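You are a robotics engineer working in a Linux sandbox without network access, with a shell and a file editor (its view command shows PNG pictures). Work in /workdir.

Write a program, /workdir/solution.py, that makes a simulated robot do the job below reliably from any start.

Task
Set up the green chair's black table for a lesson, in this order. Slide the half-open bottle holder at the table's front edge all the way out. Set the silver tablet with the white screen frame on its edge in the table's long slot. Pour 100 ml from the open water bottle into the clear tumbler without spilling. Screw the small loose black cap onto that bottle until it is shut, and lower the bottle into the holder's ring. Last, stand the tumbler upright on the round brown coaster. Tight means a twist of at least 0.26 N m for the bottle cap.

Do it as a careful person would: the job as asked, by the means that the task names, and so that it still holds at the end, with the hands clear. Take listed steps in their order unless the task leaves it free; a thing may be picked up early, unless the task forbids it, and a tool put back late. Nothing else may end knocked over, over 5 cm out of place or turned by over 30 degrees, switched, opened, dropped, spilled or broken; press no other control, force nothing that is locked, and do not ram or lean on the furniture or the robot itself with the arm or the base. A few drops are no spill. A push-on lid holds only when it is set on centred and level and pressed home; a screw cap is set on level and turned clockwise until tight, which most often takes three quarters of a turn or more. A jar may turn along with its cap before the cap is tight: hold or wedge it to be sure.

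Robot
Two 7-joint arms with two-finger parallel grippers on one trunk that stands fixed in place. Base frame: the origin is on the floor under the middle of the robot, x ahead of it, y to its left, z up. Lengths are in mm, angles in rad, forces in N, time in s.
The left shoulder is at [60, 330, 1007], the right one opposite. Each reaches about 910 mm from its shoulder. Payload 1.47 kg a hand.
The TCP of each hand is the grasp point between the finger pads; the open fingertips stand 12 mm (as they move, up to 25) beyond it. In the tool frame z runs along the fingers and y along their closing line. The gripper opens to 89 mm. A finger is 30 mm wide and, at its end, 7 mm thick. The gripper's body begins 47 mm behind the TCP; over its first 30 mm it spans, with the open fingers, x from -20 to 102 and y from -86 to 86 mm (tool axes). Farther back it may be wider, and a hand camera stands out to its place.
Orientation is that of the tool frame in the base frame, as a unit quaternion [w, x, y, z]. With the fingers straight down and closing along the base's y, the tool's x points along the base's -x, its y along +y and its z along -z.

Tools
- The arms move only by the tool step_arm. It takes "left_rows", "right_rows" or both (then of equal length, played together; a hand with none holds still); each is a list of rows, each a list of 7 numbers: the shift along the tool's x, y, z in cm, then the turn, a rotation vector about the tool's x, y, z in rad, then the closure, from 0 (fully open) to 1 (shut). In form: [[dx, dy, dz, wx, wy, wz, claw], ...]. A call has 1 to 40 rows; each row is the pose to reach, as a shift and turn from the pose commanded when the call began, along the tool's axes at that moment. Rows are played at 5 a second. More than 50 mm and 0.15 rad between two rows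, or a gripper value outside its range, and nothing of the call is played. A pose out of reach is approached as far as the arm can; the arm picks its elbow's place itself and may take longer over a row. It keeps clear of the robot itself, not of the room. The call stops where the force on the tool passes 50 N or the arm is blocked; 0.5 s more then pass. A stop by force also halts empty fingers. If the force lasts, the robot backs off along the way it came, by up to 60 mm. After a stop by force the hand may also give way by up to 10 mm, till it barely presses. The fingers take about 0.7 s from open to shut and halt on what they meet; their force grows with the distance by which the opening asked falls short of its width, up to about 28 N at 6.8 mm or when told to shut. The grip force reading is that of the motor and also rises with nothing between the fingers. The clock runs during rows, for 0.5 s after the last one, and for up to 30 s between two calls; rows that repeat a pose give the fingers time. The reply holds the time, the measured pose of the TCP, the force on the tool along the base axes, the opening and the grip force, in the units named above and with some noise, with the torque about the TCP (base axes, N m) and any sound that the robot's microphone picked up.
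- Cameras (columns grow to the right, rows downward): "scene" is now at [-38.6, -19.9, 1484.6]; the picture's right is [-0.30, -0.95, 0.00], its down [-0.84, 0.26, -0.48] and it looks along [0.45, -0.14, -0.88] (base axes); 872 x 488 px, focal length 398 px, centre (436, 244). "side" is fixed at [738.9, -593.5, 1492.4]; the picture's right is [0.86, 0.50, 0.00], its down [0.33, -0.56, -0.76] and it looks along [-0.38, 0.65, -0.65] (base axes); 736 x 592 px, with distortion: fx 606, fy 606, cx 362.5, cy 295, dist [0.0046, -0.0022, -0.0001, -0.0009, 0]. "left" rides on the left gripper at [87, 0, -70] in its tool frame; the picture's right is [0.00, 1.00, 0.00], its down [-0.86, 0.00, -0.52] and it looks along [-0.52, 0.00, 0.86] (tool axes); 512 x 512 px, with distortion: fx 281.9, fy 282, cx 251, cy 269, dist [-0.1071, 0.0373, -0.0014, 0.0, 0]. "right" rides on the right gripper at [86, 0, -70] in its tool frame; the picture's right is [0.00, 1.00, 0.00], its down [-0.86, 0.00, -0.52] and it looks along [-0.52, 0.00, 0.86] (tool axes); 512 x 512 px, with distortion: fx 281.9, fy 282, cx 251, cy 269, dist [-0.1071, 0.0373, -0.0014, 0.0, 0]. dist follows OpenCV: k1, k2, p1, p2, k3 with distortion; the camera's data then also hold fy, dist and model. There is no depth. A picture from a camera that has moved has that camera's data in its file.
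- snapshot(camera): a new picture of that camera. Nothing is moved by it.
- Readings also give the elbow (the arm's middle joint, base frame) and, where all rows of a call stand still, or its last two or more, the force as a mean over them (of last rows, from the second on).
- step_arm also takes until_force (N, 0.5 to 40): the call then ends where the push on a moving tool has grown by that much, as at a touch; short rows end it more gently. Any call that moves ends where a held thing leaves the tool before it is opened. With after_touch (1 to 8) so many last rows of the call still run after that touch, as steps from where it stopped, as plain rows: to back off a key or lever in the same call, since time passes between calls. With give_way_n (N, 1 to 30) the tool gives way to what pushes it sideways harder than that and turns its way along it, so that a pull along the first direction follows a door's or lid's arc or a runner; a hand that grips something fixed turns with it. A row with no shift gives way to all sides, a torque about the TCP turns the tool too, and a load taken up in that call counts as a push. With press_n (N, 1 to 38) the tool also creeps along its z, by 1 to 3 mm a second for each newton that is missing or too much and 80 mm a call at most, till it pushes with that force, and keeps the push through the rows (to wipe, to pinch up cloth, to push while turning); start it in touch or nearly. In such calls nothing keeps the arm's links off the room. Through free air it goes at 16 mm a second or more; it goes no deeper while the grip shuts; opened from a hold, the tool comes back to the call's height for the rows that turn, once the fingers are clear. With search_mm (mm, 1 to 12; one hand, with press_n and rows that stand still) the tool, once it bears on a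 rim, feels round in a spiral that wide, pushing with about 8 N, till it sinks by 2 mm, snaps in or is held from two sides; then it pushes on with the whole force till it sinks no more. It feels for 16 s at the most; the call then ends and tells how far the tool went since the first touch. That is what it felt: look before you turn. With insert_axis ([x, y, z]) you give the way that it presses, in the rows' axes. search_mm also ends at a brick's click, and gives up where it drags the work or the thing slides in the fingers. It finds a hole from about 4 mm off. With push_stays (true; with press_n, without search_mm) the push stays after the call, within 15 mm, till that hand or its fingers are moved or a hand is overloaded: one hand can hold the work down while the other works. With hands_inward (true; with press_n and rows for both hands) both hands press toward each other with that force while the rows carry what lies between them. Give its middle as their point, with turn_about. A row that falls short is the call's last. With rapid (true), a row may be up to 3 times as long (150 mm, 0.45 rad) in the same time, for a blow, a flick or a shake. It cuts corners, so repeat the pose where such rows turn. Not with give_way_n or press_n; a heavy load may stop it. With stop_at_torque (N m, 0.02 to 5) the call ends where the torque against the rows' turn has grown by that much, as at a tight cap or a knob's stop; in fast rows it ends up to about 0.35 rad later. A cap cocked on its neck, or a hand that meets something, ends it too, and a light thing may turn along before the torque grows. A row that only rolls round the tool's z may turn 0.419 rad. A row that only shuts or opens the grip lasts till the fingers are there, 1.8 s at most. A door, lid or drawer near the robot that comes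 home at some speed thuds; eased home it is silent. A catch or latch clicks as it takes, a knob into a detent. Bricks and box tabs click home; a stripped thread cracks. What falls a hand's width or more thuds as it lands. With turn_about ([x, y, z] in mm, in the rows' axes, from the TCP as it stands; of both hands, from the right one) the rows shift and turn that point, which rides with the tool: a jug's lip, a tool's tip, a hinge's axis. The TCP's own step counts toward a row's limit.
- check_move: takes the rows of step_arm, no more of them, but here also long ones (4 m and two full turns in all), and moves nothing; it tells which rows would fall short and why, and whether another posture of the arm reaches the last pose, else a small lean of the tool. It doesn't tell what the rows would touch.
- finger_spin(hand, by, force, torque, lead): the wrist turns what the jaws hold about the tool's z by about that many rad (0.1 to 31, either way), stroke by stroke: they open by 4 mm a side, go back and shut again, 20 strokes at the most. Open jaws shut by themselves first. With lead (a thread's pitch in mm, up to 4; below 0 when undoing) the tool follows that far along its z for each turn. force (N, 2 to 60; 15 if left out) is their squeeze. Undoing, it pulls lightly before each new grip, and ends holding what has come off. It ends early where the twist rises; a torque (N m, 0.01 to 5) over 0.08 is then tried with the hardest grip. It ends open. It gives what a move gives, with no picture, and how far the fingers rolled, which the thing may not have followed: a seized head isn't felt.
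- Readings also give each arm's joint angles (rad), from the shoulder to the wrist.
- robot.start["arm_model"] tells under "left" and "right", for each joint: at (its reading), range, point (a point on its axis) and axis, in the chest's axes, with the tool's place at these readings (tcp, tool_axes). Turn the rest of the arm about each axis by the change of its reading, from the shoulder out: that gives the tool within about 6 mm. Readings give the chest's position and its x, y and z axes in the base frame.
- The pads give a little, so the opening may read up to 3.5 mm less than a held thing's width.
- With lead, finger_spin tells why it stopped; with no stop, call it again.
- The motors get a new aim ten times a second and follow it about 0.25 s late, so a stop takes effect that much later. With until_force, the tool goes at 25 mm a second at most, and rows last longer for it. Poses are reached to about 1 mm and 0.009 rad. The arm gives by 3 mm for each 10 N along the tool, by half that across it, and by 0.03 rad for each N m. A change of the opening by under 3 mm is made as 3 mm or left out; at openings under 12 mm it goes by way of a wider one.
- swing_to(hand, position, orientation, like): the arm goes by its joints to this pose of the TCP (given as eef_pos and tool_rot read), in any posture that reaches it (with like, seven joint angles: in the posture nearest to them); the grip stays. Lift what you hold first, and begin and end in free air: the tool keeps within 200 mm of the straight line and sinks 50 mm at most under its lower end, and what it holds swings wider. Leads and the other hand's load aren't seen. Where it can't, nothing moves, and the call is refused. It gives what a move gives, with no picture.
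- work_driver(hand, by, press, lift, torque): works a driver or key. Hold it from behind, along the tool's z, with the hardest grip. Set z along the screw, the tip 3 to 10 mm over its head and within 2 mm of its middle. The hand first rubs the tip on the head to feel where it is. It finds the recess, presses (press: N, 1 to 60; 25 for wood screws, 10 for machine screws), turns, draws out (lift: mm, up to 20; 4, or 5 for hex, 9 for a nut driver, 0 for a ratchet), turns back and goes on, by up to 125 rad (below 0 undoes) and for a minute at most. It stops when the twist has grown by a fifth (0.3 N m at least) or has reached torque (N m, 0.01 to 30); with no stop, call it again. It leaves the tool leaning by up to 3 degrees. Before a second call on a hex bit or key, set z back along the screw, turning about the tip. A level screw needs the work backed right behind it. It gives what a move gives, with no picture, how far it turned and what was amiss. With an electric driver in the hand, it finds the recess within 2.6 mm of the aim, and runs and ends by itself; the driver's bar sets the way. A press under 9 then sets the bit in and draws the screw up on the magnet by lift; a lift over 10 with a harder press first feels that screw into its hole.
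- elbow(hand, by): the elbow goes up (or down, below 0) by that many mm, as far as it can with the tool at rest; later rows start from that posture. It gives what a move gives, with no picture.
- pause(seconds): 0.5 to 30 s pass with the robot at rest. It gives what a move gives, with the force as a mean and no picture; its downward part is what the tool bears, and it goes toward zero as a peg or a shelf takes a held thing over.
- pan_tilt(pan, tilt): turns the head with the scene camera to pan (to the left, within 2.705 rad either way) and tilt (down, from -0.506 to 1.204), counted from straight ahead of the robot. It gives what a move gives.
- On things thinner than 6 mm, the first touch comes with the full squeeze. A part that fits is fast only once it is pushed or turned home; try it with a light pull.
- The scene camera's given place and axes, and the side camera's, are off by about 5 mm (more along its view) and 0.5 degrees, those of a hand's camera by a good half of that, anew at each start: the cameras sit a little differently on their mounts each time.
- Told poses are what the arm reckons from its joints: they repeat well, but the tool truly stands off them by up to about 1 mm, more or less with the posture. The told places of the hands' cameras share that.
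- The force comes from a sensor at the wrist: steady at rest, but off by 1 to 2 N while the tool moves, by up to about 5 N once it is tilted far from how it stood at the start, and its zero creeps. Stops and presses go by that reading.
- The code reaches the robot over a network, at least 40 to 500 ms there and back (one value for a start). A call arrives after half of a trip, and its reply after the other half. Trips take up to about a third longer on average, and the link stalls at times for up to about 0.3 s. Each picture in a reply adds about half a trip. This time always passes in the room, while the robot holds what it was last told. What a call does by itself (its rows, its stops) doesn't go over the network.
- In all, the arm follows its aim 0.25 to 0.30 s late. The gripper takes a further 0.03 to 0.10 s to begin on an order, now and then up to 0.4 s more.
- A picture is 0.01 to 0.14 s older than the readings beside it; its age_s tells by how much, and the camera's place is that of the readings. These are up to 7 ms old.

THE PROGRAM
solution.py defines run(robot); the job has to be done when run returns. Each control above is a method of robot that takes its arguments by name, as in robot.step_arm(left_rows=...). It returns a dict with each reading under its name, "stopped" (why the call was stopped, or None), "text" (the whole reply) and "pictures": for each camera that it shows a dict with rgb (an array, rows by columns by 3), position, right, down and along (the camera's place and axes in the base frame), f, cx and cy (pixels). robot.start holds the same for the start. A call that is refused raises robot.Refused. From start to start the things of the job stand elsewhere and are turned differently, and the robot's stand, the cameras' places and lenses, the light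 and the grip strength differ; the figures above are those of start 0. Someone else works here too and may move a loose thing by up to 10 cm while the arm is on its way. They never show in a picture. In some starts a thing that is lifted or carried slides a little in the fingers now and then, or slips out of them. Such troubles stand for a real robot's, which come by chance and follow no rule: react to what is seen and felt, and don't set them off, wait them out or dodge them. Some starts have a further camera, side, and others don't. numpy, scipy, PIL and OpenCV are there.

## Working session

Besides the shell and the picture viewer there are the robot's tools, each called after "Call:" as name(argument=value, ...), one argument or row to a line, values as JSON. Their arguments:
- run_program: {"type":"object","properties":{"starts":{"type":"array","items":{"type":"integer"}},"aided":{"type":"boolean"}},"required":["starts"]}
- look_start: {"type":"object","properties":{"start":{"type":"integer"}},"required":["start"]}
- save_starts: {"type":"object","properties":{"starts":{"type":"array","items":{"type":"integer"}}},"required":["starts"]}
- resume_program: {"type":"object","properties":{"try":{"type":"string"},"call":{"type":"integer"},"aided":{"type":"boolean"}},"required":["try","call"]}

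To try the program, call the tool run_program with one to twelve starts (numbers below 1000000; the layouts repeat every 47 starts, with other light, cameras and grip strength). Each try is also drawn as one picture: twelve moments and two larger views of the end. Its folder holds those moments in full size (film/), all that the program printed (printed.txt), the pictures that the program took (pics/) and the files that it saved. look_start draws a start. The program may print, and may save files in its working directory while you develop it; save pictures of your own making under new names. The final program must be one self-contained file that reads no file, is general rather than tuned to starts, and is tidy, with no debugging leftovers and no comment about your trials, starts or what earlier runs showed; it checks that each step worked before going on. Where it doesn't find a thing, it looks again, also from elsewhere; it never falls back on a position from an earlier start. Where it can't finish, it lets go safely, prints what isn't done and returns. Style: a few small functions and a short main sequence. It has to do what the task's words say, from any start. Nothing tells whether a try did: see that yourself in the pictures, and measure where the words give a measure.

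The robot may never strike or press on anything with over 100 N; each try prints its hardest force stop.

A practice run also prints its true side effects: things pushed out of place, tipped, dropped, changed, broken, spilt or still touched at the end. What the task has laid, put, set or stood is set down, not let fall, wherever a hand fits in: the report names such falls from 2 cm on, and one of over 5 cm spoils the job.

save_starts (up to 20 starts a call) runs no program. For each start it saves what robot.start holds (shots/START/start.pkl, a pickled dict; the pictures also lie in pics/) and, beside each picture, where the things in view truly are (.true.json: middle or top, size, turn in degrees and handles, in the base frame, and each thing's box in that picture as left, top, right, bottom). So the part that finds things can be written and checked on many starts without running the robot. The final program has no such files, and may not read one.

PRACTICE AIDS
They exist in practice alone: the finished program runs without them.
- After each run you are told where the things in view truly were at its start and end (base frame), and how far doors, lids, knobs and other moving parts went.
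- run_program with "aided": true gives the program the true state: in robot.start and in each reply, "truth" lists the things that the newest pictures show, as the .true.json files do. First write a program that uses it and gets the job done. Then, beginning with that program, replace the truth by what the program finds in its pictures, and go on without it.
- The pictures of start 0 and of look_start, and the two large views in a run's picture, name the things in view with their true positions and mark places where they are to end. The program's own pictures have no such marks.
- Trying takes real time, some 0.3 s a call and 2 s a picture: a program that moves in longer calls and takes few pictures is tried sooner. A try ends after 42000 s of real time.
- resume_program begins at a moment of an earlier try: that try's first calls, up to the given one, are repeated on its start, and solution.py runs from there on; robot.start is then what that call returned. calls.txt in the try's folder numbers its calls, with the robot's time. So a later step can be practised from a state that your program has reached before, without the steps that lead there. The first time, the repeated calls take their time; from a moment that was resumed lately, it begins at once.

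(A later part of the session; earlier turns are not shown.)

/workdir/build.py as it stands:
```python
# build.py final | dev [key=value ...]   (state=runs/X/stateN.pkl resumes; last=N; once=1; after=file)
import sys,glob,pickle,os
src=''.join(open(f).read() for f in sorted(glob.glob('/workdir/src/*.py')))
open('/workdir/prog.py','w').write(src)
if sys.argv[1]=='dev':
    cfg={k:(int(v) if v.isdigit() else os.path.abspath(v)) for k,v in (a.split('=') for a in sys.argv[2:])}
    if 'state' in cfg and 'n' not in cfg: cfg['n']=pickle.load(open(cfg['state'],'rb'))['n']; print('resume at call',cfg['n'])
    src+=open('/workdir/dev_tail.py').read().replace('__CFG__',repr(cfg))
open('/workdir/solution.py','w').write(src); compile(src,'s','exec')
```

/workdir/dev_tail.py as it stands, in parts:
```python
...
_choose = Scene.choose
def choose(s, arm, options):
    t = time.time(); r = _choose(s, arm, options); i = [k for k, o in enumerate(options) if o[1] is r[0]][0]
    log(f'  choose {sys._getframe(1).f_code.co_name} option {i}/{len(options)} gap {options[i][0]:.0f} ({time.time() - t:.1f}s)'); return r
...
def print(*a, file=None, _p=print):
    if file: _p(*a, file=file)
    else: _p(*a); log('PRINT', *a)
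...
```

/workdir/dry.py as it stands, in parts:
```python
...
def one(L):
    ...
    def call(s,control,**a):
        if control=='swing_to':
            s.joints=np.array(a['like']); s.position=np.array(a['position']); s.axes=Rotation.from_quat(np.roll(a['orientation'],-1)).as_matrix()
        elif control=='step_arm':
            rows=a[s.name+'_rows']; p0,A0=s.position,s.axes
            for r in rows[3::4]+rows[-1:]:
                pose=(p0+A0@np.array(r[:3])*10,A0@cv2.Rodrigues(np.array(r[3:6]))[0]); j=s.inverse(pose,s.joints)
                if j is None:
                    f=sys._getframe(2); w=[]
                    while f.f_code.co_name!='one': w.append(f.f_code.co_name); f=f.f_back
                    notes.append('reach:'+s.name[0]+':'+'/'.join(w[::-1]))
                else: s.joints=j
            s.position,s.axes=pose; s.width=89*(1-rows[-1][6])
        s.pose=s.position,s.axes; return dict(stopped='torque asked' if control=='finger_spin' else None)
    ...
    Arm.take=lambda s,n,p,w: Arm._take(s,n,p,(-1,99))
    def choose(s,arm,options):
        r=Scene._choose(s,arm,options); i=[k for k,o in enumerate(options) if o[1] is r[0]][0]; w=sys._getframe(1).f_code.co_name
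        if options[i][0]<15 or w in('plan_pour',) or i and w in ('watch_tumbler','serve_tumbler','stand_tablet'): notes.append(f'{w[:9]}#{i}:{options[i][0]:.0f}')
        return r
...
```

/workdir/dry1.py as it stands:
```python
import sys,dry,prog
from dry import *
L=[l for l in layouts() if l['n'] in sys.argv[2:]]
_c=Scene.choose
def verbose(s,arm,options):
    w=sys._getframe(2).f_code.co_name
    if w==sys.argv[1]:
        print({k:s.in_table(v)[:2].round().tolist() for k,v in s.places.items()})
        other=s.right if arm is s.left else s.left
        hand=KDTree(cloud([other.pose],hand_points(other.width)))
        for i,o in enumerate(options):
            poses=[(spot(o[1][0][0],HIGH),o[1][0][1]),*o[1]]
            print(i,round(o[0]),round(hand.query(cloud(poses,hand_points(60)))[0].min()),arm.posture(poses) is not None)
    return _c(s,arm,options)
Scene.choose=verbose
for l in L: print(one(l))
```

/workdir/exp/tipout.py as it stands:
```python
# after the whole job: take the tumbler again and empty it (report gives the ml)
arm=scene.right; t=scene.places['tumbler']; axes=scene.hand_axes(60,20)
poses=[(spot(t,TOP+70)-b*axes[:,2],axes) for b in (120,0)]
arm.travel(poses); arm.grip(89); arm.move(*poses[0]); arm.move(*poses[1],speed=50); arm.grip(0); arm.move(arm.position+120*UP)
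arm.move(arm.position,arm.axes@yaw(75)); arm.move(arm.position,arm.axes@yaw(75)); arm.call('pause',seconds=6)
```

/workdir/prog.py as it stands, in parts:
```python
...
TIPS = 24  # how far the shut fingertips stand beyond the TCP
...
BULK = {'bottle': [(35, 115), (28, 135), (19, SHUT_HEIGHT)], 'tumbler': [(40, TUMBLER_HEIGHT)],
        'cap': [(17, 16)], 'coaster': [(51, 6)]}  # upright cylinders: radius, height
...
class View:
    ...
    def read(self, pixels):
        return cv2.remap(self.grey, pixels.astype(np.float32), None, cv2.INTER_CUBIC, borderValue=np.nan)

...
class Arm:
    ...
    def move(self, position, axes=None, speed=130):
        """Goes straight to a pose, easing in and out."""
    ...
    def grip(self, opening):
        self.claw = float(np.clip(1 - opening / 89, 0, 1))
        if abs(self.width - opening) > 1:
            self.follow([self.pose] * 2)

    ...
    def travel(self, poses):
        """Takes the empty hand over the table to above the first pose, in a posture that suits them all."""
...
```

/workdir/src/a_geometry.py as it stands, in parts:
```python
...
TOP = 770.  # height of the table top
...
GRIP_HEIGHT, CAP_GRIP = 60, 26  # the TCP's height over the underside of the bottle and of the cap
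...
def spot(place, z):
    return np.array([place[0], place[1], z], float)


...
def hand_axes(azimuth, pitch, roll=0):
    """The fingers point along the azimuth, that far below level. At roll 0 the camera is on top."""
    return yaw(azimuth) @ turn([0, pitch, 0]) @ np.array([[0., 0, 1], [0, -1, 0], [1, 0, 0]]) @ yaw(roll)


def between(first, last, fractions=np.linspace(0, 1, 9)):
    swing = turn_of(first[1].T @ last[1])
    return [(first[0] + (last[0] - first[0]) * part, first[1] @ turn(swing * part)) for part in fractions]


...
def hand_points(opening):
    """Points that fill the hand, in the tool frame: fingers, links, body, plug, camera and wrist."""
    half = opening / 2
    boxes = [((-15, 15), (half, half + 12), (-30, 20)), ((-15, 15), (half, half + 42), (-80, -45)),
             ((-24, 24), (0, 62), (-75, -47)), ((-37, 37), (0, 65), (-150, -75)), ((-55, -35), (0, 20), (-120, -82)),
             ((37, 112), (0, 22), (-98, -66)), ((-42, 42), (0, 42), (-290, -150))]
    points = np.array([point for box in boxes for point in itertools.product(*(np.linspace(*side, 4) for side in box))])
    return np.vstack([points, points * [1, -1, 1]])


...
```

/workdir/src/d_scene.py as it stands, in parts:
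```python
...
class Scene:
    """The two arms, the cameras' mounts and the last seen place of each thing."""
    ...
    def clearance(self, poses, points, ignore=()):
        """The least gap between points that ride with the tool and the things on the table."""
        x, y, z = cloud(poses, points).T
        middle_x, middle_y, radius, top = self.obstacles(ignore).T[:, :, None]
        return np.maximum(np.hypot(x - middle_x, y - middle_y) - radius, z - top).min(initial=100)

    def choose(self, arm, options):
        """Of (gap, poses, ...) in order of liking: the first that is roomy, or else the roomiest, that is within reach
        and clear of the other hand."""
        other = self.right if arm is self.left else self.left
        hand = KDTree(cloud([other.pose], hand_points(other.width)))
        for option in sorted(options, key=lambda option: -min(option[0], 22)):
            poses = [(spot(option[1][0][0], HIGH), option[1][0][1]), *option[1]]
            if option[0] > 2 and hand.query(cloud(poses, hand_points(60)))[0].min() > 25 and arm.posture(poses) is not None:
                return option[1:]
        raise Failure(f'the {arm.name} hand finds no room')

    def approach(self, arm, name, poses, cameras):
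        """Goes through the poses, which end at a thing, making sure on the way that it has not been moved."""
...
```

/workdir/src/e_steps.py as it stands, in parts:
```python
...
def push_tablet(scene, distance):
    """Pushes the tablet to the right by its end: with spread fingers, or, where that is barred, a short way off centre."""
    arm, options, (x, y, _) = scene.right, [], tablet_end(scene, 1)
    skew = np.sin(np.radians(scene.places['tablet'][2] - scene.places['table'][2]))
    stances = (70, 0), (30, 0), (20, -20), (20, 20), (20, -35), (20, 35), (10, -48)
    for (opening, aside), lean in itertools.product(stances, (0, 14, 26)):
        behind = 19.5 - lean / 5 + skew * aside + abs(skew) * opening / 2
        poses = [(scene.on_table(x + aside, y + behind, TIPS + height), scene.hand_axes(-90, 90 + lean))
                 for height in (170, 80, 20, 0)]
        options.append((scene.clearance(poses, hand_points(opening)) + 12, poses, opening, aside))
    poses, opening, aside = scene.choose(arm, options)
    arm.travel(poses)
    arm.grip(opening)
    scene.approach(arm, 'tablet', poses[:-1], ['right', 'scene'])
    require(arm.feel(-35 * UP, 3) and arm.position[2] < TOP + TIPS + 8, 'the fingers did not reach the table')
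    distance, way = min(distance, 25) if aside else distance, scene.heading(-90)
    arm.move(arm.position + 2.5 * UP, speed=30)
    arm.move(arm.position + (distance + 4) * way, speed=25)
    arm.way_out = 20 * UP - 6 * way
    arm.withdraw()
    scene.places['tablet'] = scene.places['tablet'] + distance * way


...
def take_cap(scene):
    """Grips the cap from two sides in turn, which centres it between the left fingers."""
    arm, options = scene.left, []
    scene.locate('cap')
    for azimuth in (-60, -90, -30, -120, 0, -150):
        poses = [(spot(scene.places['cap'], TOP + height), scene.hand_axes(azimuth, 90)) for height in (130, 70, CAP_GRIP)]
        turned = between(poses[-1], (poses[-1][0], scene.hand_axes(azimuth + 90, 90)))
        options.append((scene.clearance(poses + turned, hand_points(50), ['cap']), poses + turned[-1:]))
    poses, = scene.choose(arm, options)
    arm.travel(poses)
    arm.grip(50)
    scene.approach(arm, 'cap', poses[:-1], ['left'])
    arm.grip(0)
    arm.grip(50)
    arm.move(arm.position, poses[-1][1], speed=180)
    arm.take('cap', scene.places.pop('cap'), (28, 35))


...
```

```bash
cd /workdir && python - <<'E'
import re
def sub(f,a,b):
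    s=open(f).read(); assert s.count(a)==1,(f,a,s.count(a)); open(f,'w').write(s.replace(a,b))
sub('src/a_geometry.py',"""             ((-24, 24), (0, 62), (-75, -47)), ((-37, 37), (0, 65), (-150, -75)), ((-55, -35), (0, 20), (-120, -82)),
             ((37, 112), (0, 22), (-98, -66)), ((-42, 42), (0, 42), (-290, -150))]""",
"""             ((-24, 24), (0, 62), (-75, -47)), ((-30, 30), (0, 65), (-110, -75)), ((-37, 37), (0, 65), (-150, -110)),
             ((-55, -35), (0, 20), (-120, -82)), ((37, 112), (0, 22), (-98, -66)), ((-42, 42), (0, 42), (-290, -150))]""")
sub('src/d_scene.py',"def choose(self, arm, options):","def choose(self, arm, options, roomy=22):")
sub('src/d_scene.py',"-min(option[0], 22)","-min(option[0], roomy)")
sub('src/d_scene.py',"option[0] > 2 and","option[0] > 0 and")
sub('src/e_steps.py',"""hand_points(opening)) + 12, poses, opening, aside))
    poses, opening, aside = scene.choose(arm, options)""","""hand_points(opening)), poses, opening, aside))
    poses, opening, aside = scene.choose(arm, options, 10)""")
sub('src/e_steps.py',"""    \"\"\"Grips the cap from two sides in turn, which centres it between the left fingers.\"\"\"""","""    \"\"\"Grips the cap; where there is room, from two sides in turn, which centres it between the fingers.\"\"\"""")
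sub('src/e_steps.py',"""    for azimuth in (-60, -90, -30, -120, 0, -150):
        poses = [(spot(scene.places['cap'], TOP + height), scene.hand_axes(azimuth, 90)) for height in (130, 70, CAP_GRIP)]
        turned = between(poses[-1], (poses[-1][0], scene.hand_axes(azimuth + 90, 90)))
        options.append((scene.clearance(poses + turned, hand_points(50), ['cap']), poses + turned[-1:]))
    poses, = scene.choose(arm, options)
    arm.travel(poses)
    arm.grip(50)
    scene.approach(arm, 'cap', poses[:-1], ['left'])
    arm.grip(0)
    arm.grip(50)
    arm.move(arm.position, poses[-1][1], speed=180)
""","""    for sweep, azimuth in itertools.product((90, 0), sorted(range(-165, 135, 15), key=lambda azimuth: abs(azimuth + 60))):
        poses = [(spot(scene.places['cap'], TOP + height), scene.hand_axes(azimuth, 90)) for height in (130, 70, CAP_GRIP)]
        turned = between(poses[-1], (poses[-1][0], scene.hand_axes(azimuth + sweep, 90)))
        options.append((scene.clearance(poses + turned, hand_points(50), ['cap']), poses + turned[-1:], sweep))
    poses, sweep = scene.choose(arm, options, 10)
    arm.travel(poses)
    arm.grip(50)
    scene.approach(arm, 'cap', poses[:-1], ['left'])
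    if sweep:
        arm.grip(0)
        arm.grip(50)
        arm.move(arm.position, poses[-1][1], speed=180)
""")
sub('dry.py',"def choose(s,arm,options):\n        r=Scene._choose(s,arm,options)","def choose(s,arm,options,*a):\n        r=Scene._choose(s,arm,options,*a)")
sub('dry.py',"if options[i][0]<15 or w in('plan_pour',) or i and w in ('watch_tumbler','serve_tumbler','stand_tablet')","if options[i][0]<10 or w in('plan_pour',) or i and w in ('watch_tumbler','serve_tumbler','stand_tablet','take_cap')")
sub('dry.py',"notes.append('reach:'+s.name[0]+':'+'/'.join(w[::-1]))","notes.append('reach:'+s.name[0]+':'+('tablet' if w[-1]=='stand_tablet' and s.position[2]<900 and s.axes[2,0]>.9 else '/'.join(w[::-1])))")
sub('dry1.py',"def verbose(s,arm,options):","def verbose(s,arm,options,*a):")
sub('dry1.py',"return _c(s,arm,options)","return _c(s,arm,options,*a)")
sub('dev_tail.py',"def choose(s, arm, options):\n    t = time.time(); r = _choose(s, arm, options)","def choose(s, arm, options, *a):\n    t = time.time(); r = _choose(s, arm, options, *a)")
E
python build.py dev; OMP_NUM_THREADS=1 timeout 500 python dry.py | cut -c1-200
```

```text
0 [315,-85] b[174,131] t[290,228] c[338,2] reach:r:tablet plan_pour#8:37 take_cap#9:16
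1 [314,-135] b[165,150] t[335,72] c[325,-145] reach:r:tablet plan_pour#8:37
2 [415,-135] b[180,137] t[290,180] c[289,-84] plan_pour#9:20 take_cap#10:26
3 [365,-85] b[185,152] t[306,290] c[319,-60] plan_pour#9:27 take_cap#3:11
4 [365,-135] b[190,157] t[324,116] c[301,-119] plan_pour#8:37
5 [365,-135] b[169,113] t[280,107] c[248,-102] plan_pour#8:37
6 [414,-85] b[193,122] t[329,132] c[256,-98] plan_pour#0:10
7 [365,-85] b[180,127] t[267,251] c[276,-117] plan_pour#8:30 take_cap#29:20
8 [364,-135] b[195,125] t[71,210] c[275,-100] plan_pour#14:9 take_cap#28:14 serve_tum#5:26
9 [415,-85] b[193,151] t[321,136] c[320,-157] plan_pour#9:37
10 [314,-85] b[166,129] t[326,88] c[260,-66] reach:r:tablet plan_pour#8:37
11 [315,-135] b[172,128] t[324,287] c[282,-73] reach:r:tablet plan_pour#8:37
12 [365,-135] b[221,136] t[327,293] c[325,-24] plan_pour#9:36
13 [314,-85] b[166,134] t[274,80] c[317,-134] reach:r:tablet take_bott#3:5 plan_pour#8:37
14 [365,-85] b[164,90] t[280,253] c[279,50] plan_pour#9:11 take_cap#7:15
15 [364,-85] b[200,99] t[75,148] c[273,-157] plan_pour#14:13 take_cap#8:15 serve_tum#9:29
16 [315,-35] b[170,101] t[267,104] c[245,-73] reach:r:tablet take_bott#0:2 plan_pour#8:37
17 [364,-135] b[159,129] t[273,153] c[293,-59] plan_pour#8:37 take_cap#8:20
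18 [364,-35] b[151,145] t[259,262] c[235,-15] plan_pour#2:10 take_cap#29:16
19 [364,-135] b[167,75] t[322,98] c[328,-107] push_tabl#20:5 plan_pour#8:37
20 [365,-35] b[162,71] t[313,87] c[235,-68] FAIL stand_tablet/overhang_tablet: the right hand finds no room
21 [415,-135] b[190,127] t[305,299] c[276,2] plan_pour#4:10 take_cap#3:17
22 [365,-135] b[153,75] t[270,269] c[292,-130] push_tabl#20:2 plan_pour#8:25 take_cap#20:11
23 [415,-85] b[210,91] t[310,278] c[253,-33] plan_pour#2:10 take_cap#5:16
24 [465,-85] b[173,154] t[306,166] c[272,-14] plan_pour#0:10
25 [364,-85] b[160,124] t[279,78] c[284,-136] take_bott#3:4 plan_pour#8:37
26 [365,-35] b[212,157] t[270,284] c[321,-134] plan_pour#2:10 take_cap#5:14
27 [364,-85] b[151,139] t[339,93] c[272,-69] plan_pour#9:37
28 [315,-85] b[161,141] t[328,206] c[252,-65] reach:r:tablet plan_pour#8:37
29 [365,-85] b[146,166] t[320,210] c[302,1] plan_pour#9:37
30 [365,-85] b[206,150] t[276,281] c[326,-42] plan_pour#2:10 take_cap#5:14
31 [365,-135] b[192,124] t[326,298] c[228,-40] plan_pour#9:35
32 [365,-135] b[150,117] t[290,179] c[298,-91] plan_pour#8:37 take_cap#10:27
33 [414,-85] b[174,78] t[293,153] c[326,-143] plan_pour#9:24 take_cap#8:25
34 [365,-85] b[169,133] t[297,215] c[309,-85] plan_pour#9:28 take_cap#9:16
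35 [314,-85] b[149,117] t[265,123] c[296,-9] reach:r:tablet plan_pour#8:37 take_cap#6:22
36 [364,-85] b[159,125] t[294,33] c[320,-147] plan_pour#8:37
37 [365,-135] b[145,98] t[330,290] c[269,-86] plan_pour#9:37
38 [364,-135] b[146,124] t[330,127] c[285,-158] plan_pour#8:37
39 [414,-85] b[165,90] t[266,147] c[318,-1] plan_pour#8:37 take_cap#8:26
```

```bash
cd /workdir && cat > t1.py <<'E'
from prog import *
np.set_printoptions(suppress=True,precision=0)
for op,aside,lean in ((10,-48,26),(10,-48,14),(0,-55,26),(0,-48,26),(10,-48,36),(20,-35,36)):
  best=(99,)
  for h in (170,80,20,0):
    P=hand_points(op); pos=np.array([137+aside,21.4+19.5-lean/5,TOP+TIPS+h]); A=hand_axes(-90,90+lean); W=pos+P@A.T
    for r,top in BULK['bottle']:
        g=np.maximum(np.hypot(W[:,0]-162,W[:,1]-71)-r,W[:,2]-TOP-top); i=g.argmin()
        if g[i]<best[0]: best=(round(g[i],1),h,r,P[i],W[i]-[0,0,TOP])
  print(op,aside,lean,best)
E
python t1.py
```

```text
10 -48 26 (np.float64(1.1), 0, 35, array([-24., -62., -47.]), array([151.,  37.,  77.]))
10 -48 14 (np.float64(-11.3), 0, 35, array([-24., -62., -47.]), array([151.,  50.,  75.]))
0 -55 26 (np.float64(3.8), 0, 35, array([-24., -62., -47.]), array([144.,  37.,  77.]))
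0 -48 26 (np.float64(1.1), 0, 35, array([-24., -62., -47.]), array([151.,  37.,  77.]))
10 -48 36 (np.float64(11.8), 20, 35, array([-24., -62., -47.]), array([151.,  25.,  96.]))
20 -35 36 (np.float64(5.3), 0, 35, array([-15., -22.,  20.]), array([124.,  58.,  17.]))
```

```bash
cd /workdir && python - <<'E'
def sub(f,a,b):
    s=open(f).read(); assert s.count(a)==1,(f,a,s.count(a)); open(f,'w').write(s.replace(a,b))
sub('src/e_steps.py',"(0, 14, 26)):\n        behind = 19.5 - lean / 5","(0, 14, 26, 36)):\n        behind = 19.5 - lean / 4")
E
python build.py dev after=exp/tipout.py
```

```text
(no output)
```

Call:
run_program(
  starts=[0,20,8],
  aided=true,
)

```text
start 0: the program ran to its end; ended at 509 s after 247 calls; force stops 0; side effects: glass tipped; spilled 98 ml or g; glass is still touched; something was spilt; picture: runs/030_start0/film.png
truly, at the start (base frame, mm): green chair bottle holder middle [301.0, 164.0, 759.0], slid to 60.0 (shut 0.0, open 102.0); tablet middle [452.0, -170.0, 775.0], turned -180.0 degrees; green chair tablet slot top [315.0, -85.0, 757.0], turned -89.0 degrees; water bottle middle [489.0, 46.0, 857.0], turned -97.0 degrees; tumbler middle [605.0, 143.0, 816.0], turned 125.0 degrees; green chair bottle holder ring top [276.0, 164.0, 710.0], turned -89.0 degrees; coaster middle [653.0, -83.0, 773.0], turned -95.0 degrees; bottle cap middle [470.0, 150.0, 777.0], turned -90.0 degrees; green chair holder stirrup middle [294.0, 164.0, 724.0], turned to -37.1 degrees (shut -90.0, open 0.0)
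truly, at the end (base frame, mm): green chair bottle holder middle [259.0, 163.0, 759.0], slid to 102.0 (shut 0.0, open 102.0); tablet middle [319.0, -130.0, 826.0], turned -13.0 degrees; green chair tablet slot top [315.0, -84.0, 757.0], turned -89.0 degrees; water bottle middle [233.0, 165.0, 797.0], turned 20.0 degrees; tumbler middle [648.0, -72.0, 965.0], turned 10.0 degrees; green chair bottle holder ring top [235.0, 163.0, 710.0], turned -89.0 degrees; coaster middle [651.0, -80.0, 773.0], turned -93.0 degrees; green chair table middle [499.0, -21.0, 761.0], turned to -0.0 degrees (shut 0.0, open 268.0); green chair table bracket middle [598.0, 158.0, 741.0], turned to 0.1 degrees (shut 0.0, open -100.0); bottle cap middle [233.0, 165.0, 880.0], turned -95.0 degrees
truly, parts that move: green chair bottle holder slides from 0 (shut) to 102 (open) mm: 60 at the start, 60 to 102 on the way, 102 at the end; green chair holder stirrup turns from -90 (shut) to 0 (open) degrees: -37.1 at the start, -37.1 to 0 on the way, 0 at the end; green chair table turns from 0 (shut) to 268 (open) degrees: -0 at the start, -0 to -0 on the way, -0 at the end; green chair table bracket turns from 0 (shut) to -100 (open) degrees: 0 at the start, 0 to 0.1 on the way, 0.1 at the end; silver tablet power button slides from 0 (shut) to 0 (open) mm: -0 at the start, -0 to -0 on the way, -0 at the end

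start 20: the program ran to its end; ended at 524 s after 295 calls; force stops 0; side effects: glass tipped; spilled 102 ml or g; glass is still touched; something was spilt; picture: runs/030_start20/film.png
truly, at the start (base frame, mm): green chair bottle holder middle [351.0, 214.0, 759.0], slid to 60.0 (shut 0.0, open 102.0); tablet middle [499.0, -119.0, 776.0], turned -179.0 degrees; green chair tablet slot top [365.0, -35.0, 757.0], turned -89.0 degrees; water bottle middle [527.0, 36.0, 857.0], turned -86.0 degrees; tumbler middle [678.0, 52.0, 816.0], turned -94.0 degrees; green chair bottle holder ring top [326.0, 213.0, 710.0], turned -89.0 degrees; coaster middle [600.0, -103.0, 773.0], turned -95.0 degrees; bottle cap middle [520.0, 200.0, 777.0], turned -90.0 degrees; green chair table middle [548.0, 29.0, 761.0], turned to -0.0 degrees (shut 0.0, open 268.0); green chair holder stirrup middle [344.0, 214.0, 724.0], turned to -37.1 degrees (shut -90.0, open 0.0)
truly, at the end (base frame, mm): green chair bottle holder middle [309.0, 212.0, 759.0], slid to 101.9 (shut 0.0, open 102.0); tablet middle [370.0, -80.0, 826.0], turned -12.0 degrees; green chair tablet slot top [365.0, -36.0, 757.0], turned -88.0 degrees; water bottle middle [283.0, 214.0, 797.0], turned 66.0 degrees; tumbler middle [601.0, -116.0, 972.0], turned -143.0 degrees; coaster middle [600.0, -130.0, 773.0], turned -77.0 degrees; green chair table middle [549.0, 29.0, 761.0], turned to -0.0 degrees (shut 0.0, open 268.0); silver tablet power button middle [367.0, -2.0, 894.0], slid to -0.0 (shut 0.0, open 0.0); bottle cap middle [283.0, 214.0, 880.0], turned -179.0 degrees; green chair table bracket middle [647.0, 207.0, 741.0], turned to 0.1 degrees (shut 0.0, open -100.0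)
truly, parts that move: green chair bottle holder slides from 0 (shut) to 102 (open) mm: 60 at the start, 60 to 102 on the way, 101.9 at the end; green chair table turns from 0 (shut) to 268 (open) degrees: -0 at the start, -0 to -0 on the way, -0 at the end; green chair holder stirrup turns from -90 (shut) to 0 (open) degrees: -37.1 at the start, -37.1 to 0 on the way, -0 at the end; green chair table bracket turns from 0 (shut) to -100 (open) degrees: 0 at the start, 0 to 0.1 on the way, 0.1 at the end; silver tablet power button slides from 0 (shut) to 0 (open) mm: -0 at the start, -0 to -0 on the way, -0 at the end; green chair swing arm turns from 0 (shut) to -75 (open) degrees: 0 at the start, 0 to 0 on the way, 0 at the end; silver tablet volume down button slides from 0 (shut) to 0 (open) mm: -0 at the start, -0 to -0 on the way, -0 at the end; silver tablet volume up button slides from 0 (shut) to 0 (open) mm: -0 at the start, -0 to -0 on the way, -0 at the end

start 8: the program ran to its end; ended at 655 s after 289 calls; force stops 0; side effects: glass tipped; tablet on the floor; spilled 11 ml or g; glass is still touched; something was spilt; picture: runs/030_start8/film.png
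truly, at the start (base frame, mm): green chair bottle holder middle [351.0, 114.0, 759.0], slid to 60.0 (shut 0.0, open 102.0); tablet middle [502.0, -220.0, 775.0], turned -179.0 degrees; green chair tablet slot top [364.0, -135.0, 757.0], turned -89.0 degrees; water bottle middle [559.0, -10.0, 857.0], turned -1.0 degrees; tumbler middle [435.0, 75.0, 816.0], turned -71.0 degrees; green chair bottle holder ring top [326.0, 113.0, 710.0], turned -89.0 degrees; coaster middle [639.0, -235.0, 773.0], turned 13.0 degrees; bottle cap middle [520.0, 100.0, 777.0], turned -90.0 degrees; green chair holder stirrup middle [344.0, 114.0, 724.0], turned to -37.1 degrees (shut -90.0, open 0.0); green chair table middle [548.0, -71.0, 761.0], turned to -0.0 degrees (shut 0.0, open 268.0)
truly, at the end (base frame, mm): green chair bottle holder middle [311.0, 110.0, 759.0], slid to 102.0 (shut 0.0, open 102.0); tablet middle [273.0, -124.0, 34.0], turned 7.0 degrees; green chair tablet slot top [370.0, -137.0, 757.0], turned -88.0 degrees; water bottle middle [288.0, 108.0, 797.0], turned 104.0 degrees; tumbler middle [645.0, -218.0, 971.0], turned -99.0 degrees; coaster middle [646.0, -233.0, 773.0], turned 13.0 degrees; green chair table middle [553.0, -71.0, 761.0], turned to -0.0 degrees (shut 0.0, open 268.0); green chair table bracket middle [649.0, 109.0, 741.0], turned to 1.2 degrees (shut 0.0, open -100.0); bottle cap middle [288.0, 108.0, 880.0], turned -132.0 degrees
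truly, parts that move: green chair bottle holder slides from 0 (shut) to 102 (open) mm: 60 at the start, 60 to 102 on the way, 102 at the end; green chair holder stirrup turns from -90 (shut) to 0 (open) degrees: -37.1 at the start, -37.1 to 0 on the way, 0 at the end; green chair table turns from 0 (shut) to 268 (open) degrees: -0 at the start, -0 to -0 on the way, -0 at the end; green chair table bracket turns from 0 (shut) to -100 (open) degrees: 0 at the start, 0 to 1.2 on the way, 1.2 at the end; silver tablet power button slides from 0 (shut) to 0 (open) mm: -0 at the start, -0 to -0 on the way, -0 at the end; silver tablet volume down button slides from 0 (shut) to 0 (open) mm: -0 at the start, -0 to -0 on the way, -0 at the end; silver tablet volume up button slides from 0 (shut) to 0 (open) mm: -0 at the start, -0 to -0 on the way, -0 at the end; green chair swing arm turns from 0 (shut) to -75 (open) degrees: -0.3 at the start, -0.3 to -0.3 on the way, -0.3 at the end
Could not screw the cap on: the bottle is not to be seen.
```

```bash
cd /workdir; grep -n -v "^  see.* ok" runs/030_start8/log.txt | sed -n '/step 2/,/step 5/p' | cut -c1-190 | head -170
```

```text
34:== step 2 stand the tablet in the slot at call 34
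35:#35 75s overlook/travel r [455.9, -241.1, 1080.7] F [-0.8, 0.3, 0.1] w 0.0 q [-0.  -0.4  0.2  2.1  0.1  1.2  0.1]   
36:#36 77s overlook/grip r [455.8, -241.8, 1080.2] F [-0.6, -0.1, 0.0] w 88.8   
40:  choose steady_table option 5/24 gap 18 (0.0s)
41:#39 83s steady_table/travel l [387.8, 177.8, 1059.5] F [0.0, 0.4, -0.4] w 88.8 q [-0.8 -0.8  0.9  2.1  0.6  1.6  1.3]   
42:#40 85s steady_table/grip l [387.9, 177.7, 1060.3] F [-0.3, 0.3, -0.3] w 0.0   
43:#41 88s steady_table/move l [388.4, 176.8, 809.0] F [0.1, 0.0, 0.0] w 0.0   
44:#42 90s steady_table/feel l [388.5, 176.8, 793.7] F [-0.2, 0.6, 0.6] w 0.0 {'until_force': 3}  stopped in row 7 (left hand): TOUCH lies on the row's line, as far alo
45:#43 92s overhang_tablet/steady_table l [388.5, 176.8, 793.7] F [-2.6, 1.1, 6.2] w 0.0 {'press_n': 8}  
46:  choose push_tablet option 0/28 gap 14 (0.1s)
47:#44 96s push_tablet/travel r [500.2, -92.3, 1060.1] F [-0.6, 0.4, 0.3] w 88.8 q [ 0.3  0.1  0.2  1.7 -0.   1.4  2.1]   
48:#45 97s push_tablet/grip r [500.1, -92.8, 1060.1] F [-0.4, 0.3, -0.2] w 69.6   
50:#48 101s approach/move r [500.0, -93.2, 963.9] F [0.4, 0.3, 0.6] w 69.6   
52:#51 106s approach/move r [500.3, -92.3, 873.7] F [-0.2, -0.6, 0.2] w 69.6   
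54:#54 110s approach/move r [500.0, -92.6, 814.2] F [-0.3, 0.6, 0.0] w 69.6   
55:#55 113s push_tablet/feel r [500.7, -93.1, 788.6] F [0.2, 0.5, 0.5] w 69.6 {'until_force': 3}  stopped in row 11 (right hand): TOUCH lies on the row's line, as far a
56:#56 114s push_tablet/move r [500.5, -93.1, 790.9] F [-0.3, 0.2, -0.2] w 69.6   
57:#57 119s push_tablet/move r [501.8, -176.9, 791.1] F [-0.7, 1.2, 0.7] w 69.6   
58:#58 121s withdraw/move r [502.3, -170.3, 811.3] F [-0.4, 0.3, -0.4] w 69.6   
59:#59 124s withdraw/move r [501.6, -169.7, 1059.9] F [0.0, 0.4, 0.2] w 69.6   
60:#60 127s overlook/travel r [456.4, -240.9, 1080.5] F [-0.3, -0.3, -0.7] w 69.6 q [-0.  -0.4  0.2  2.1  0.1  1.2  0.1]   
61:#61 129s overlook/grip r [457.4, -241.4, 1080.4] F [-0.4, -0.2, 0.0] w 88.8   
65:#64 134s withdraw/move l [387.4, 177.3, 1056.8] F [0.1, 0.1, -0.1] w 0.0   
66:#65 135s withdraw/move l [388.9, 176.7, 1060.1] F [-0.1, 0.1, -0.3] w 0.0   
67:#66 138s overlook/travel l [460.7, 31.1, 1080.1] F [-0.5, 1.1, -0.5] w 0.0 q [-0.1 -0.2  0.4  2.1  0.9  1.   1.4]   
68:#67 140s overlook/grip l [460.7, 31.3, 1080.1] F [-0.6, 1.3, -0.5] w 88.8   
71:  choose stand_tablet option 0/3 gap 100 (0.1s)
72:#70 144s stand_tablet/travel r [507.9, -452.4, 1060.6] F [1.3, 1.4, -0.1] w 88.8 q [-0.7  0.7  0.   1.3  1.1  2.3 -0.7]   
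73:#71 146s stand_tablet/grip r [507.5, -452.4, 1060.2] F [1.3, 1.4, 0.6] w 44.0   
75:#74 151s approach/move r [508.6, -452.4, 775.1] F [1.4, 2.0, 0.4] w 44.0   
77:#77 155s approach/move r [507.0, -428.1, 775.2] F [1.2, 1.7, 0.5] w 44.0   
79:#80 159s approach/move r [506.5, -383.1, 774.5] F [1.4, 1.9, 0.4] w 44.0   
80:#81 160s take/grip r [506.3, -383.7, 775.6] F [0.9, 1.1, 2.7] w 7.2   
81:#82 162s stand_tablet/move r [506.1, -383.1, 799.1] F [1.5, 1.8, -2.9] w 7.2   
82:#83 168s stand_tablet/move r [506.6, -383.1, 864.3] F [1.1, 1.0, -2.6] w 7.2   
84:#86 174s stand_tablet/move r [370.4, -262.9, 863.5] F [1.3, 1.4, -3.1] w 7.2   
85:#87 176s lower_into/move r [368.6, -263.0, 850.6] F [0.7, 1.2, -2.4] w 7.2   
86:#88 179s lower_into/feel r [369.1, -263.7, 825.9] F [1.1, 0.7, -0.6] w 7.2 {'until_force': 6}  stopped in row 12 (right hand): TOUCH lies on the row's line, as far a
87:#89 181s release/grip r [368.2, -263.5, 825.8] F [1.1, 1.2, 0.4] w 16.0   
88:#90 183s stand_tablet/grip r [368.2, -263.5, 825.8] F [0.8, 1.2, 0.5] w 88.8   
89:#91 185s withdraw/move r [370.5, -333.6, 826.3] F [0.9, 1.5, 0.7] w 88.8   
90:#92 188s withdraw/move r [369.1, -332.5, 1060.4] F [1.1, 0.9, 0.5] w 88.8   
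91:  search check_tablet_stands [ 364.2 -174.7    1.2] 0.59
92:  search check_tablet_stands [ 368.4 -180.2    1.2] 0.66
93:  search check_tablet_stands [ 370.2 -178.7    1.2] 0.68
94:== step 3 pour the water at call 94
95:#95 191s overlook/travel l [415.6, 135.6, 1079.7] F [0.1, 0.2, -0.2] w 88.8 q [-0.7 -0.6  0.8  2.1  0.6  1.4  1.4]   
98:#98 195s overlook/travel l [491.5, 77.5, 1079.4] F [0.1, 0.4, 0.0] w 88.8 q [-0.7 -0.3  1.   2.   0.5  1.1  1.6]   
101:  choose take_bottle option 0/10 gap 24 (0.1s)
102:#101 199s take_bottle/travel r [561.9, -101.7, 1059.6] F [0.9, 0.8, 0.8] w 88.8 q [-0.1  0.3  0.   1.9  1.4  1.5 -2.2]   
103:#102 200s take_bottle/grip r [561.2, -102.5, 1059.8] F [1.0, 0.7, 0.5] w 86.0   
105:#104 204s approach/move r [561.9, -102.1, 843.4] F [1.2, 1.2, 0.4] w 86.0   
107:#106 207s approach/move r [560.4, -52.8, 835.5] F [1.4, 1.3, 0.4] w 86.0   
109:#108 210s approach/move r [560.0, -8.7, 830.9] F [0.9, 1.5, 0.5] w 86.0   
110:#109 213s take/grip r [560.2, -9.0, 831.0] F [0.9, 0.8, 0.6] w 62.4   
111:#110 215s pour/move r [560.1, -8.8, 860.9] F [1.2, 1.2, -2.4] w 62.4   
112:#111 216s overlook/travel l [415.0, 137.1, 1079.9] F [-0.2, 0.4, -0.1] w 88.8 q [-0.6 -0.6  0.8  2.1  0.6  1.4  1.4]   
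115:  choose plan_pour option 13/24 gap 19 (0.2s)
116:#114 221s carry/move r [560.0, -8.8, 943.4] F [1.1, 1.4, -2.4] w 62.4   
117:#115 228s carry/move r [366.2, 78.9, 943.8] F [-0.9, -0.8, -4.0] w 62.0   
118:#116 230s carry/move r [330.9, 94.2, 944.2] F [-1.5, -0.4, -3.8] w 62.0   
119:#117 232s carry/move r [333.5, 93.1, 863.4] F [-1.1, -0.5, -4.3] w 62.0   
120:  choose watch_tumbler option 0/10 gap 22 (0.0s)
121:#118 237s watch_tumbler/travel l [411.6, 195.0, 1060.0] F [-0.9, 2.8, -1.4] w 88.8 q [ 1.2 -1.3 -1.2  2.7  0.3  0.6 -1.5]   
122:#119 240s watch_tumbler/move l [411.1, 195.3, 847.7] F [-0.9, 2.7, -1.3] w 88.8   
123:  search watch_tumbler [437.6  71.7   0. ] 0.53
124:  water 0.0 at 42.0 steps 0 0
125:  water 0.0 at 46.0 steps 1 -1
126:  water 0.0 at 50.0 steps 1 -1
127:  water 0.0 at 54.0 steps 2 -1
128:  water 0.0 at 57.7 steps 1 -1
129:  water 0.0 at 61.1 steps 1 -1
130:  water 0.0 at 64.2 steps 2 -1
131:  water 0.0 at 67.0 steps 1 -1
132:  water 0.0 at 69.7 steps 1 -1
133:  water 0.0 at 72.1 steps 1 -1
134:  water 0.0 at 74.3 steps 1 -1
135:  water 0.0 at 76.4 steps 2 -1
136:  water 0.0 at 78.4 steps 2 -2
137:  water 112.8 at 80.4 steps 4 -3
138:#151 284s withdraw/move l [411.4, 195.3, 1060.4] F [-0.6, 2.4, -1.6] w 88.8   
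139:  choose set_bottle_down option 0/60 gap 25 (0.0s)
140:#152 287s carry/move r [331.6, 93.8, 964.4] F [-0.9, -0.5, -3.7] w 62.0   
141:#153 293s carry/move r [513.1, -60.4, 964.0] F [0.8, 1.2, -2.5] w 62.0   
142:#154 296s carry/move r [513.6, -59.5, 853.2] F [0.8, 1.2, -2.5] w 62.0   
143:#155 298s set_bottle_down/feel r [520.7, -61.2, 852.4] F [1.0, 1.4, -2.7] w 62.0 {'until_force': 2.5}  stopped in row 8 (right hand): the arm was blocked (hand on something 
144:== step 4 screw the cap on at call 155
145:#156 303s overlook/travel l [468.3, 41.4, 1080.2] F [0.4, 0.2, -0.4] w 88.8 q [-0.7 -0.4  1.1  2.   0.6  1.2  1.6]   
147:  see bottle l span 12 score 0.25/0.43 NO [520.7 -61.2   0. ] err  true [520.0, -61.0, 877.0]
148:#159 311s overlook/travel l [459.6, 30.4, 1079.6] F [0.9, -0.1, -0.3] w 88.8 q [ 0.4 -0.1  0.3  2.  -0.1  1.1 -2.5]   
149:#161 315s overlook/travel l [455.7, 24.2, 1079.9] F [0.4, 0.1, -0.5] w 88.8 q [ 0.3 -0.2  0.4  2.  -0.1  1.1 -0.8]   
150:#163 318s overlook/travel l [497.9, 89.9, 1080.3] F [-0.1, 0.0, -0.4] w 88.8 q [ 0.  -0.2  0.4  2.   0.2  1.1  0.4]   
151:#165 321s overlook/travel l [505.6, 103.2, 1080.2] F [0.4, 0.6, -0.2] w 88.8 q [-0.5 -0.2  0.8  1.9  0.4  1.1  1.6]   
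152:  see bottle llll span 330 score 0.25/0.40 NO [520.7 -61.2   0. ] err  true [520.0, -61.0, 877.0]
153:#167 328s overlook/travel l [451.2, 19.0, 1079.9] F [0.9, 0.0, -0.4] w 88.8 q [ 0.4 -0.1  0.3  1.9 -0.2  1.1 -2.5]   
154:#169 332s overlook/travel l [448.5, 15.1, 1079.5] F [0.5, 0.0, -1.1] w 88.8 q [-0.6 -0.4  1.1  1.9  0.2  1.1 -1. ]   
155:#171 335s overlook/travel l [487.6, 71.3, 1079.8] F [0.2, -0.1, -0.5] w 88.8 q [-0.1 -0.2  0.6  2.   0.2  1.1  0.4]   
156:#173 339s overlook/travel l [492.8, 79.2, 1080.0] F [-0.2, 0.1, -0.4] w 88.8 q [-0.8 -0.4  1.1  1.9  0.5  1.2  1.6]   
157:  see bottle llll span 330 score 0.21/0.40 NO [520.7 -61.2   0. ] err  true [520.0, -61.0, 877.0]
158:#175 346s overlook/travel l [432.6, 86.2, 1080.2] F [0.5, 0.0, -0.7] w 88.8 q [ 0.5 -0.4  0.1  2.3  0.   0.9 -2.7]   
159:#177 350s overlook/travel l [471.3, 45.9, 1080.6] F [0.4, 0.0, 0.2] w 88.8 q [ 0.1 -0.2  0.5  2.   0.   1.  -1. ]   
160:#179 353s overlook/travel l [515.1, 123.6, 1080.4] F [-0.2, 0.5, -0.5] w 88.8 q [ 0.1 -0.1  0.2  1.9  0.4  1.1  0.2]   
161:#181 356s overlook/travel l [469.9, 167.9, 1079.5] F [0.0, 0.4, -0.4] w 88.8 q [-0.2 -0.4  0.4  2.2  0.6  1.1  1.3]   
162:  see bottle llll span 330 score 0.23/0.40 NO [520.7 -61.2   0. ] err  true [520.0, -61.0, 877.0]
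163:PRINT Could not screw the cap on: the bottle is not to be seen.
164:#183 361s park/travel l [329.6, 480.7, 1099.5] F [0.5, 0.1, 0.0] w 88.8 q [ 0.7 -0.9 -0.7  2.1 -0.6  1.8 -0.9]   
165:#184 363s release/grip r [521.0, -61.4, 852.7] F [1.2, 1.1, 0.5] w 88.8   
166:#185 367s withdraw/move r [508.7, -229.5, 874.7] F [1.0, 1.0, 0.3] w 88.8   
167:#186 370s withdraw/move r [509.7, -229.4, 1061.4] F [0.8, 0.6, 0.5] w 88.8   
168:#187 374s park/travel r [329.9, -479.9, 1099.4] F [-0.4, -0.1, -0.3] w 88.8 q [ 0.3 -0.7 -0.5  2.2 -0.3  1.6 -1.2]   
169:#188 378s overlook/travel l [467.3, 40.4, 1079.7] F [0.1, 0.7, -0.4] w 88.8 q [-0.7 -0.4  1.1  2.   0.6  1.2  1.6]   
172:  choose take_bottle option 0/10 gap 33 (0.1s)
173:#191 384s take_bottle/travel r [524.8, -153.6, 1059.5] F [1.4, 1.2, 0.8] w 88.8 q [-0.2  0.2  0.   2.1  1.3  1.6 -2.2]   
174:#192 385s take_bottle/grip r [524.5, -153.6, 1059.8] F [1.1, 1.3, 0.6] w 85.6   
176:#194 389s approach/move r [524.9, -153.5, 843.4] F [0.8, 1.3, 0.8] w 85.6   
178:#196 392s approach/move r [523.4, -103.7, 836.6] F [1.1, 1.2, 0.4] w 85.6   
180:#198 395s approach/move r [520.6, -60.5, 829.9] F [1.7, 1.5, 0.7] w 85.6   
181:#199 398s take/grip r [521.1, -60.1, 830.0] F [0.5, 0.5, 3.6] w 61.2   
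182:  choose set_bottle_down option 0/56 gap 25 (0.1s)
183:#200 400s carry/move r [520.4, -60.7, 851.5] F [1.0, 1.3, -2.3] w 60.8   
184:#201 401s carry/move r [518.9, -60.0, 852.0] F [0.8, 0.9, -2.2] w 60.8   
185:#202 405s set_bottle_down/feel r [519.4, -59.6, 830.2] F [0.9, 1.5, -0.1] w 60.8 {'until_force': 2.5}  stopped in row 13 (right hand): TOUCH lies on the row's line, as far a
186:#203 406s overlook/travel l [467.5, 39.4, 1080.1] F [0.4, 0.6, -0.6] w 88.8 q [-0.7 -0.4  1.1  2.   0.6  1.2  1.6]   
189:#206 412s find_neck/travel l [522.7, -62.8, 1059.5] F [0.7, 0.3, 0.0] w 88.8 q [ 0.5  0.5  0.3  1.1 -0.2  1.6 -1.3]   
190:#207 414s find_neck/move l [521.4, -62.3, 1010.7] F [0.7, -0.2, 0.6] w 88.8   
191:#209 417s withdraw/move l [522.1, -62.5, 1059.4] F [0.8, -0.1, -0.1] w 88.8   
192:#210 421s find_neck/travel l [522.1, -63.0, 1059.7] F [0.7, -0.2, 0.0] w 88.8 q [ 0.7  0.5  0.1  1.1 -0.   1.5  1.8]   
193:#211 423s find_neck/move l [522.6, -61.8, 1010.6] F [1.0, 0.1, 0.0] w 88.8   
195:#213 425s withdraw/move l [522.5, -62.1, 1059.4] F [0.5, 0.0, 0.0] w 88.8   
196:#214 428s overlook/travel l [499.3, 160.6, 1080.3] F [0.2, 0.1, 0.4] w 88.8 q [-0.5 -0.2  0.7  1.9  0.3  1.3  1.6]   
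199:  choose take_cap option 26/40 gap 10 (0.1s)
200:#217 432s take_cap/travel l [522.0, 99.9, 1059.8] F [0.8, 0.2, 0.2] w 88.8 q [ 0.1  0.1  0.4  1.6 -0.1  1.4  0.3]   
201:#218 434s take_cap/grip l [521.9, 99.9, 1060.0] F [0.7, -0.1, 0.2] w 49.6   
203:#220 438s approach/move l [523.3, 99.4, 899.4] F [0.7, -0.2, 0.2] w 49.6   
205:#222 441s approach/move l [522.7, 99.8, 840.8] F [0.9, 0.1, 0.0] w 49.6   
207:#224 444s approach/move l [522.8, 99.1, 796.0] F [0.6, 0.1, -0.2] w 49.6   
208:#225 446s take/grip l [522.7, 99.1, 796.3] F [0.7, 0.0, 0.0] w 31.6   
209:#226 449s screw_cap_on/move l [523.5, 99.1, 989.1] F [0.6, 0.0, -0.1] w 31.6   
210:#227 451s screw_cap_on/move l [521.3, -61.5, 990.7] F [0.7, 0.1, 0.0] w 31.6   
211:#228 453s screw_cap_on/move l [520.3, -60.5, 974.6] F [0.9, 0.2, 0.3] w 31.6   
212:#229 456s screw_cap_on/feel l [520.3, -60.8, 963.2] F [0.5, -0.1, 0.4] w 31.6 {'until_force': 3}  stopped in row 10 (left hand): TOUCH lies on the row's line, as far al
213:#230 474s attempt/screw_cap_on l [519.4, -59.3, 963.3] F [2.3, -2.6, 5.9] w 31.6 {'press_n': 6, 'search_mm': 3} ["left joints allow a turn about the tool's z of: [4.189, -2.269]", 'the l
214:#231 513s attempt/screw_cap_on l [519.6, -60.2, 959.3] F [0.6, 0.0, 0.4] w 47.6 {'by': 14} ['hardest press of base, trunk or arm so far: 58 N', 'stops so far: 1', 'fingers rolled: 9.25',
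215:#232 514s screw_cap_on/move l [519.3, -60.7, 982.1] F [0.9, 0.1, 0.4] w 47.6   
216:#233 516s screw_cap_on/grip l [519.5, -60.3, 981.6] F [1.0, 0.0, 0.1] w 0.0   
217:#234 519s screw_cap_on/feel l [519.5, -60.6, 972.2] F [0.5, 0.2, 0.8] w 0.0 {'until_force': 3}  stopped in row 8 (left hand): TOUCH lies on the row's line, as far alo
218:#235 521s screw_cap_on/move l [519.5, -60.0, 982.5] F [0.7, 0.3, 0.5] w 0.0   
219:== step 5 lower the bottle into the ring at call 235
```

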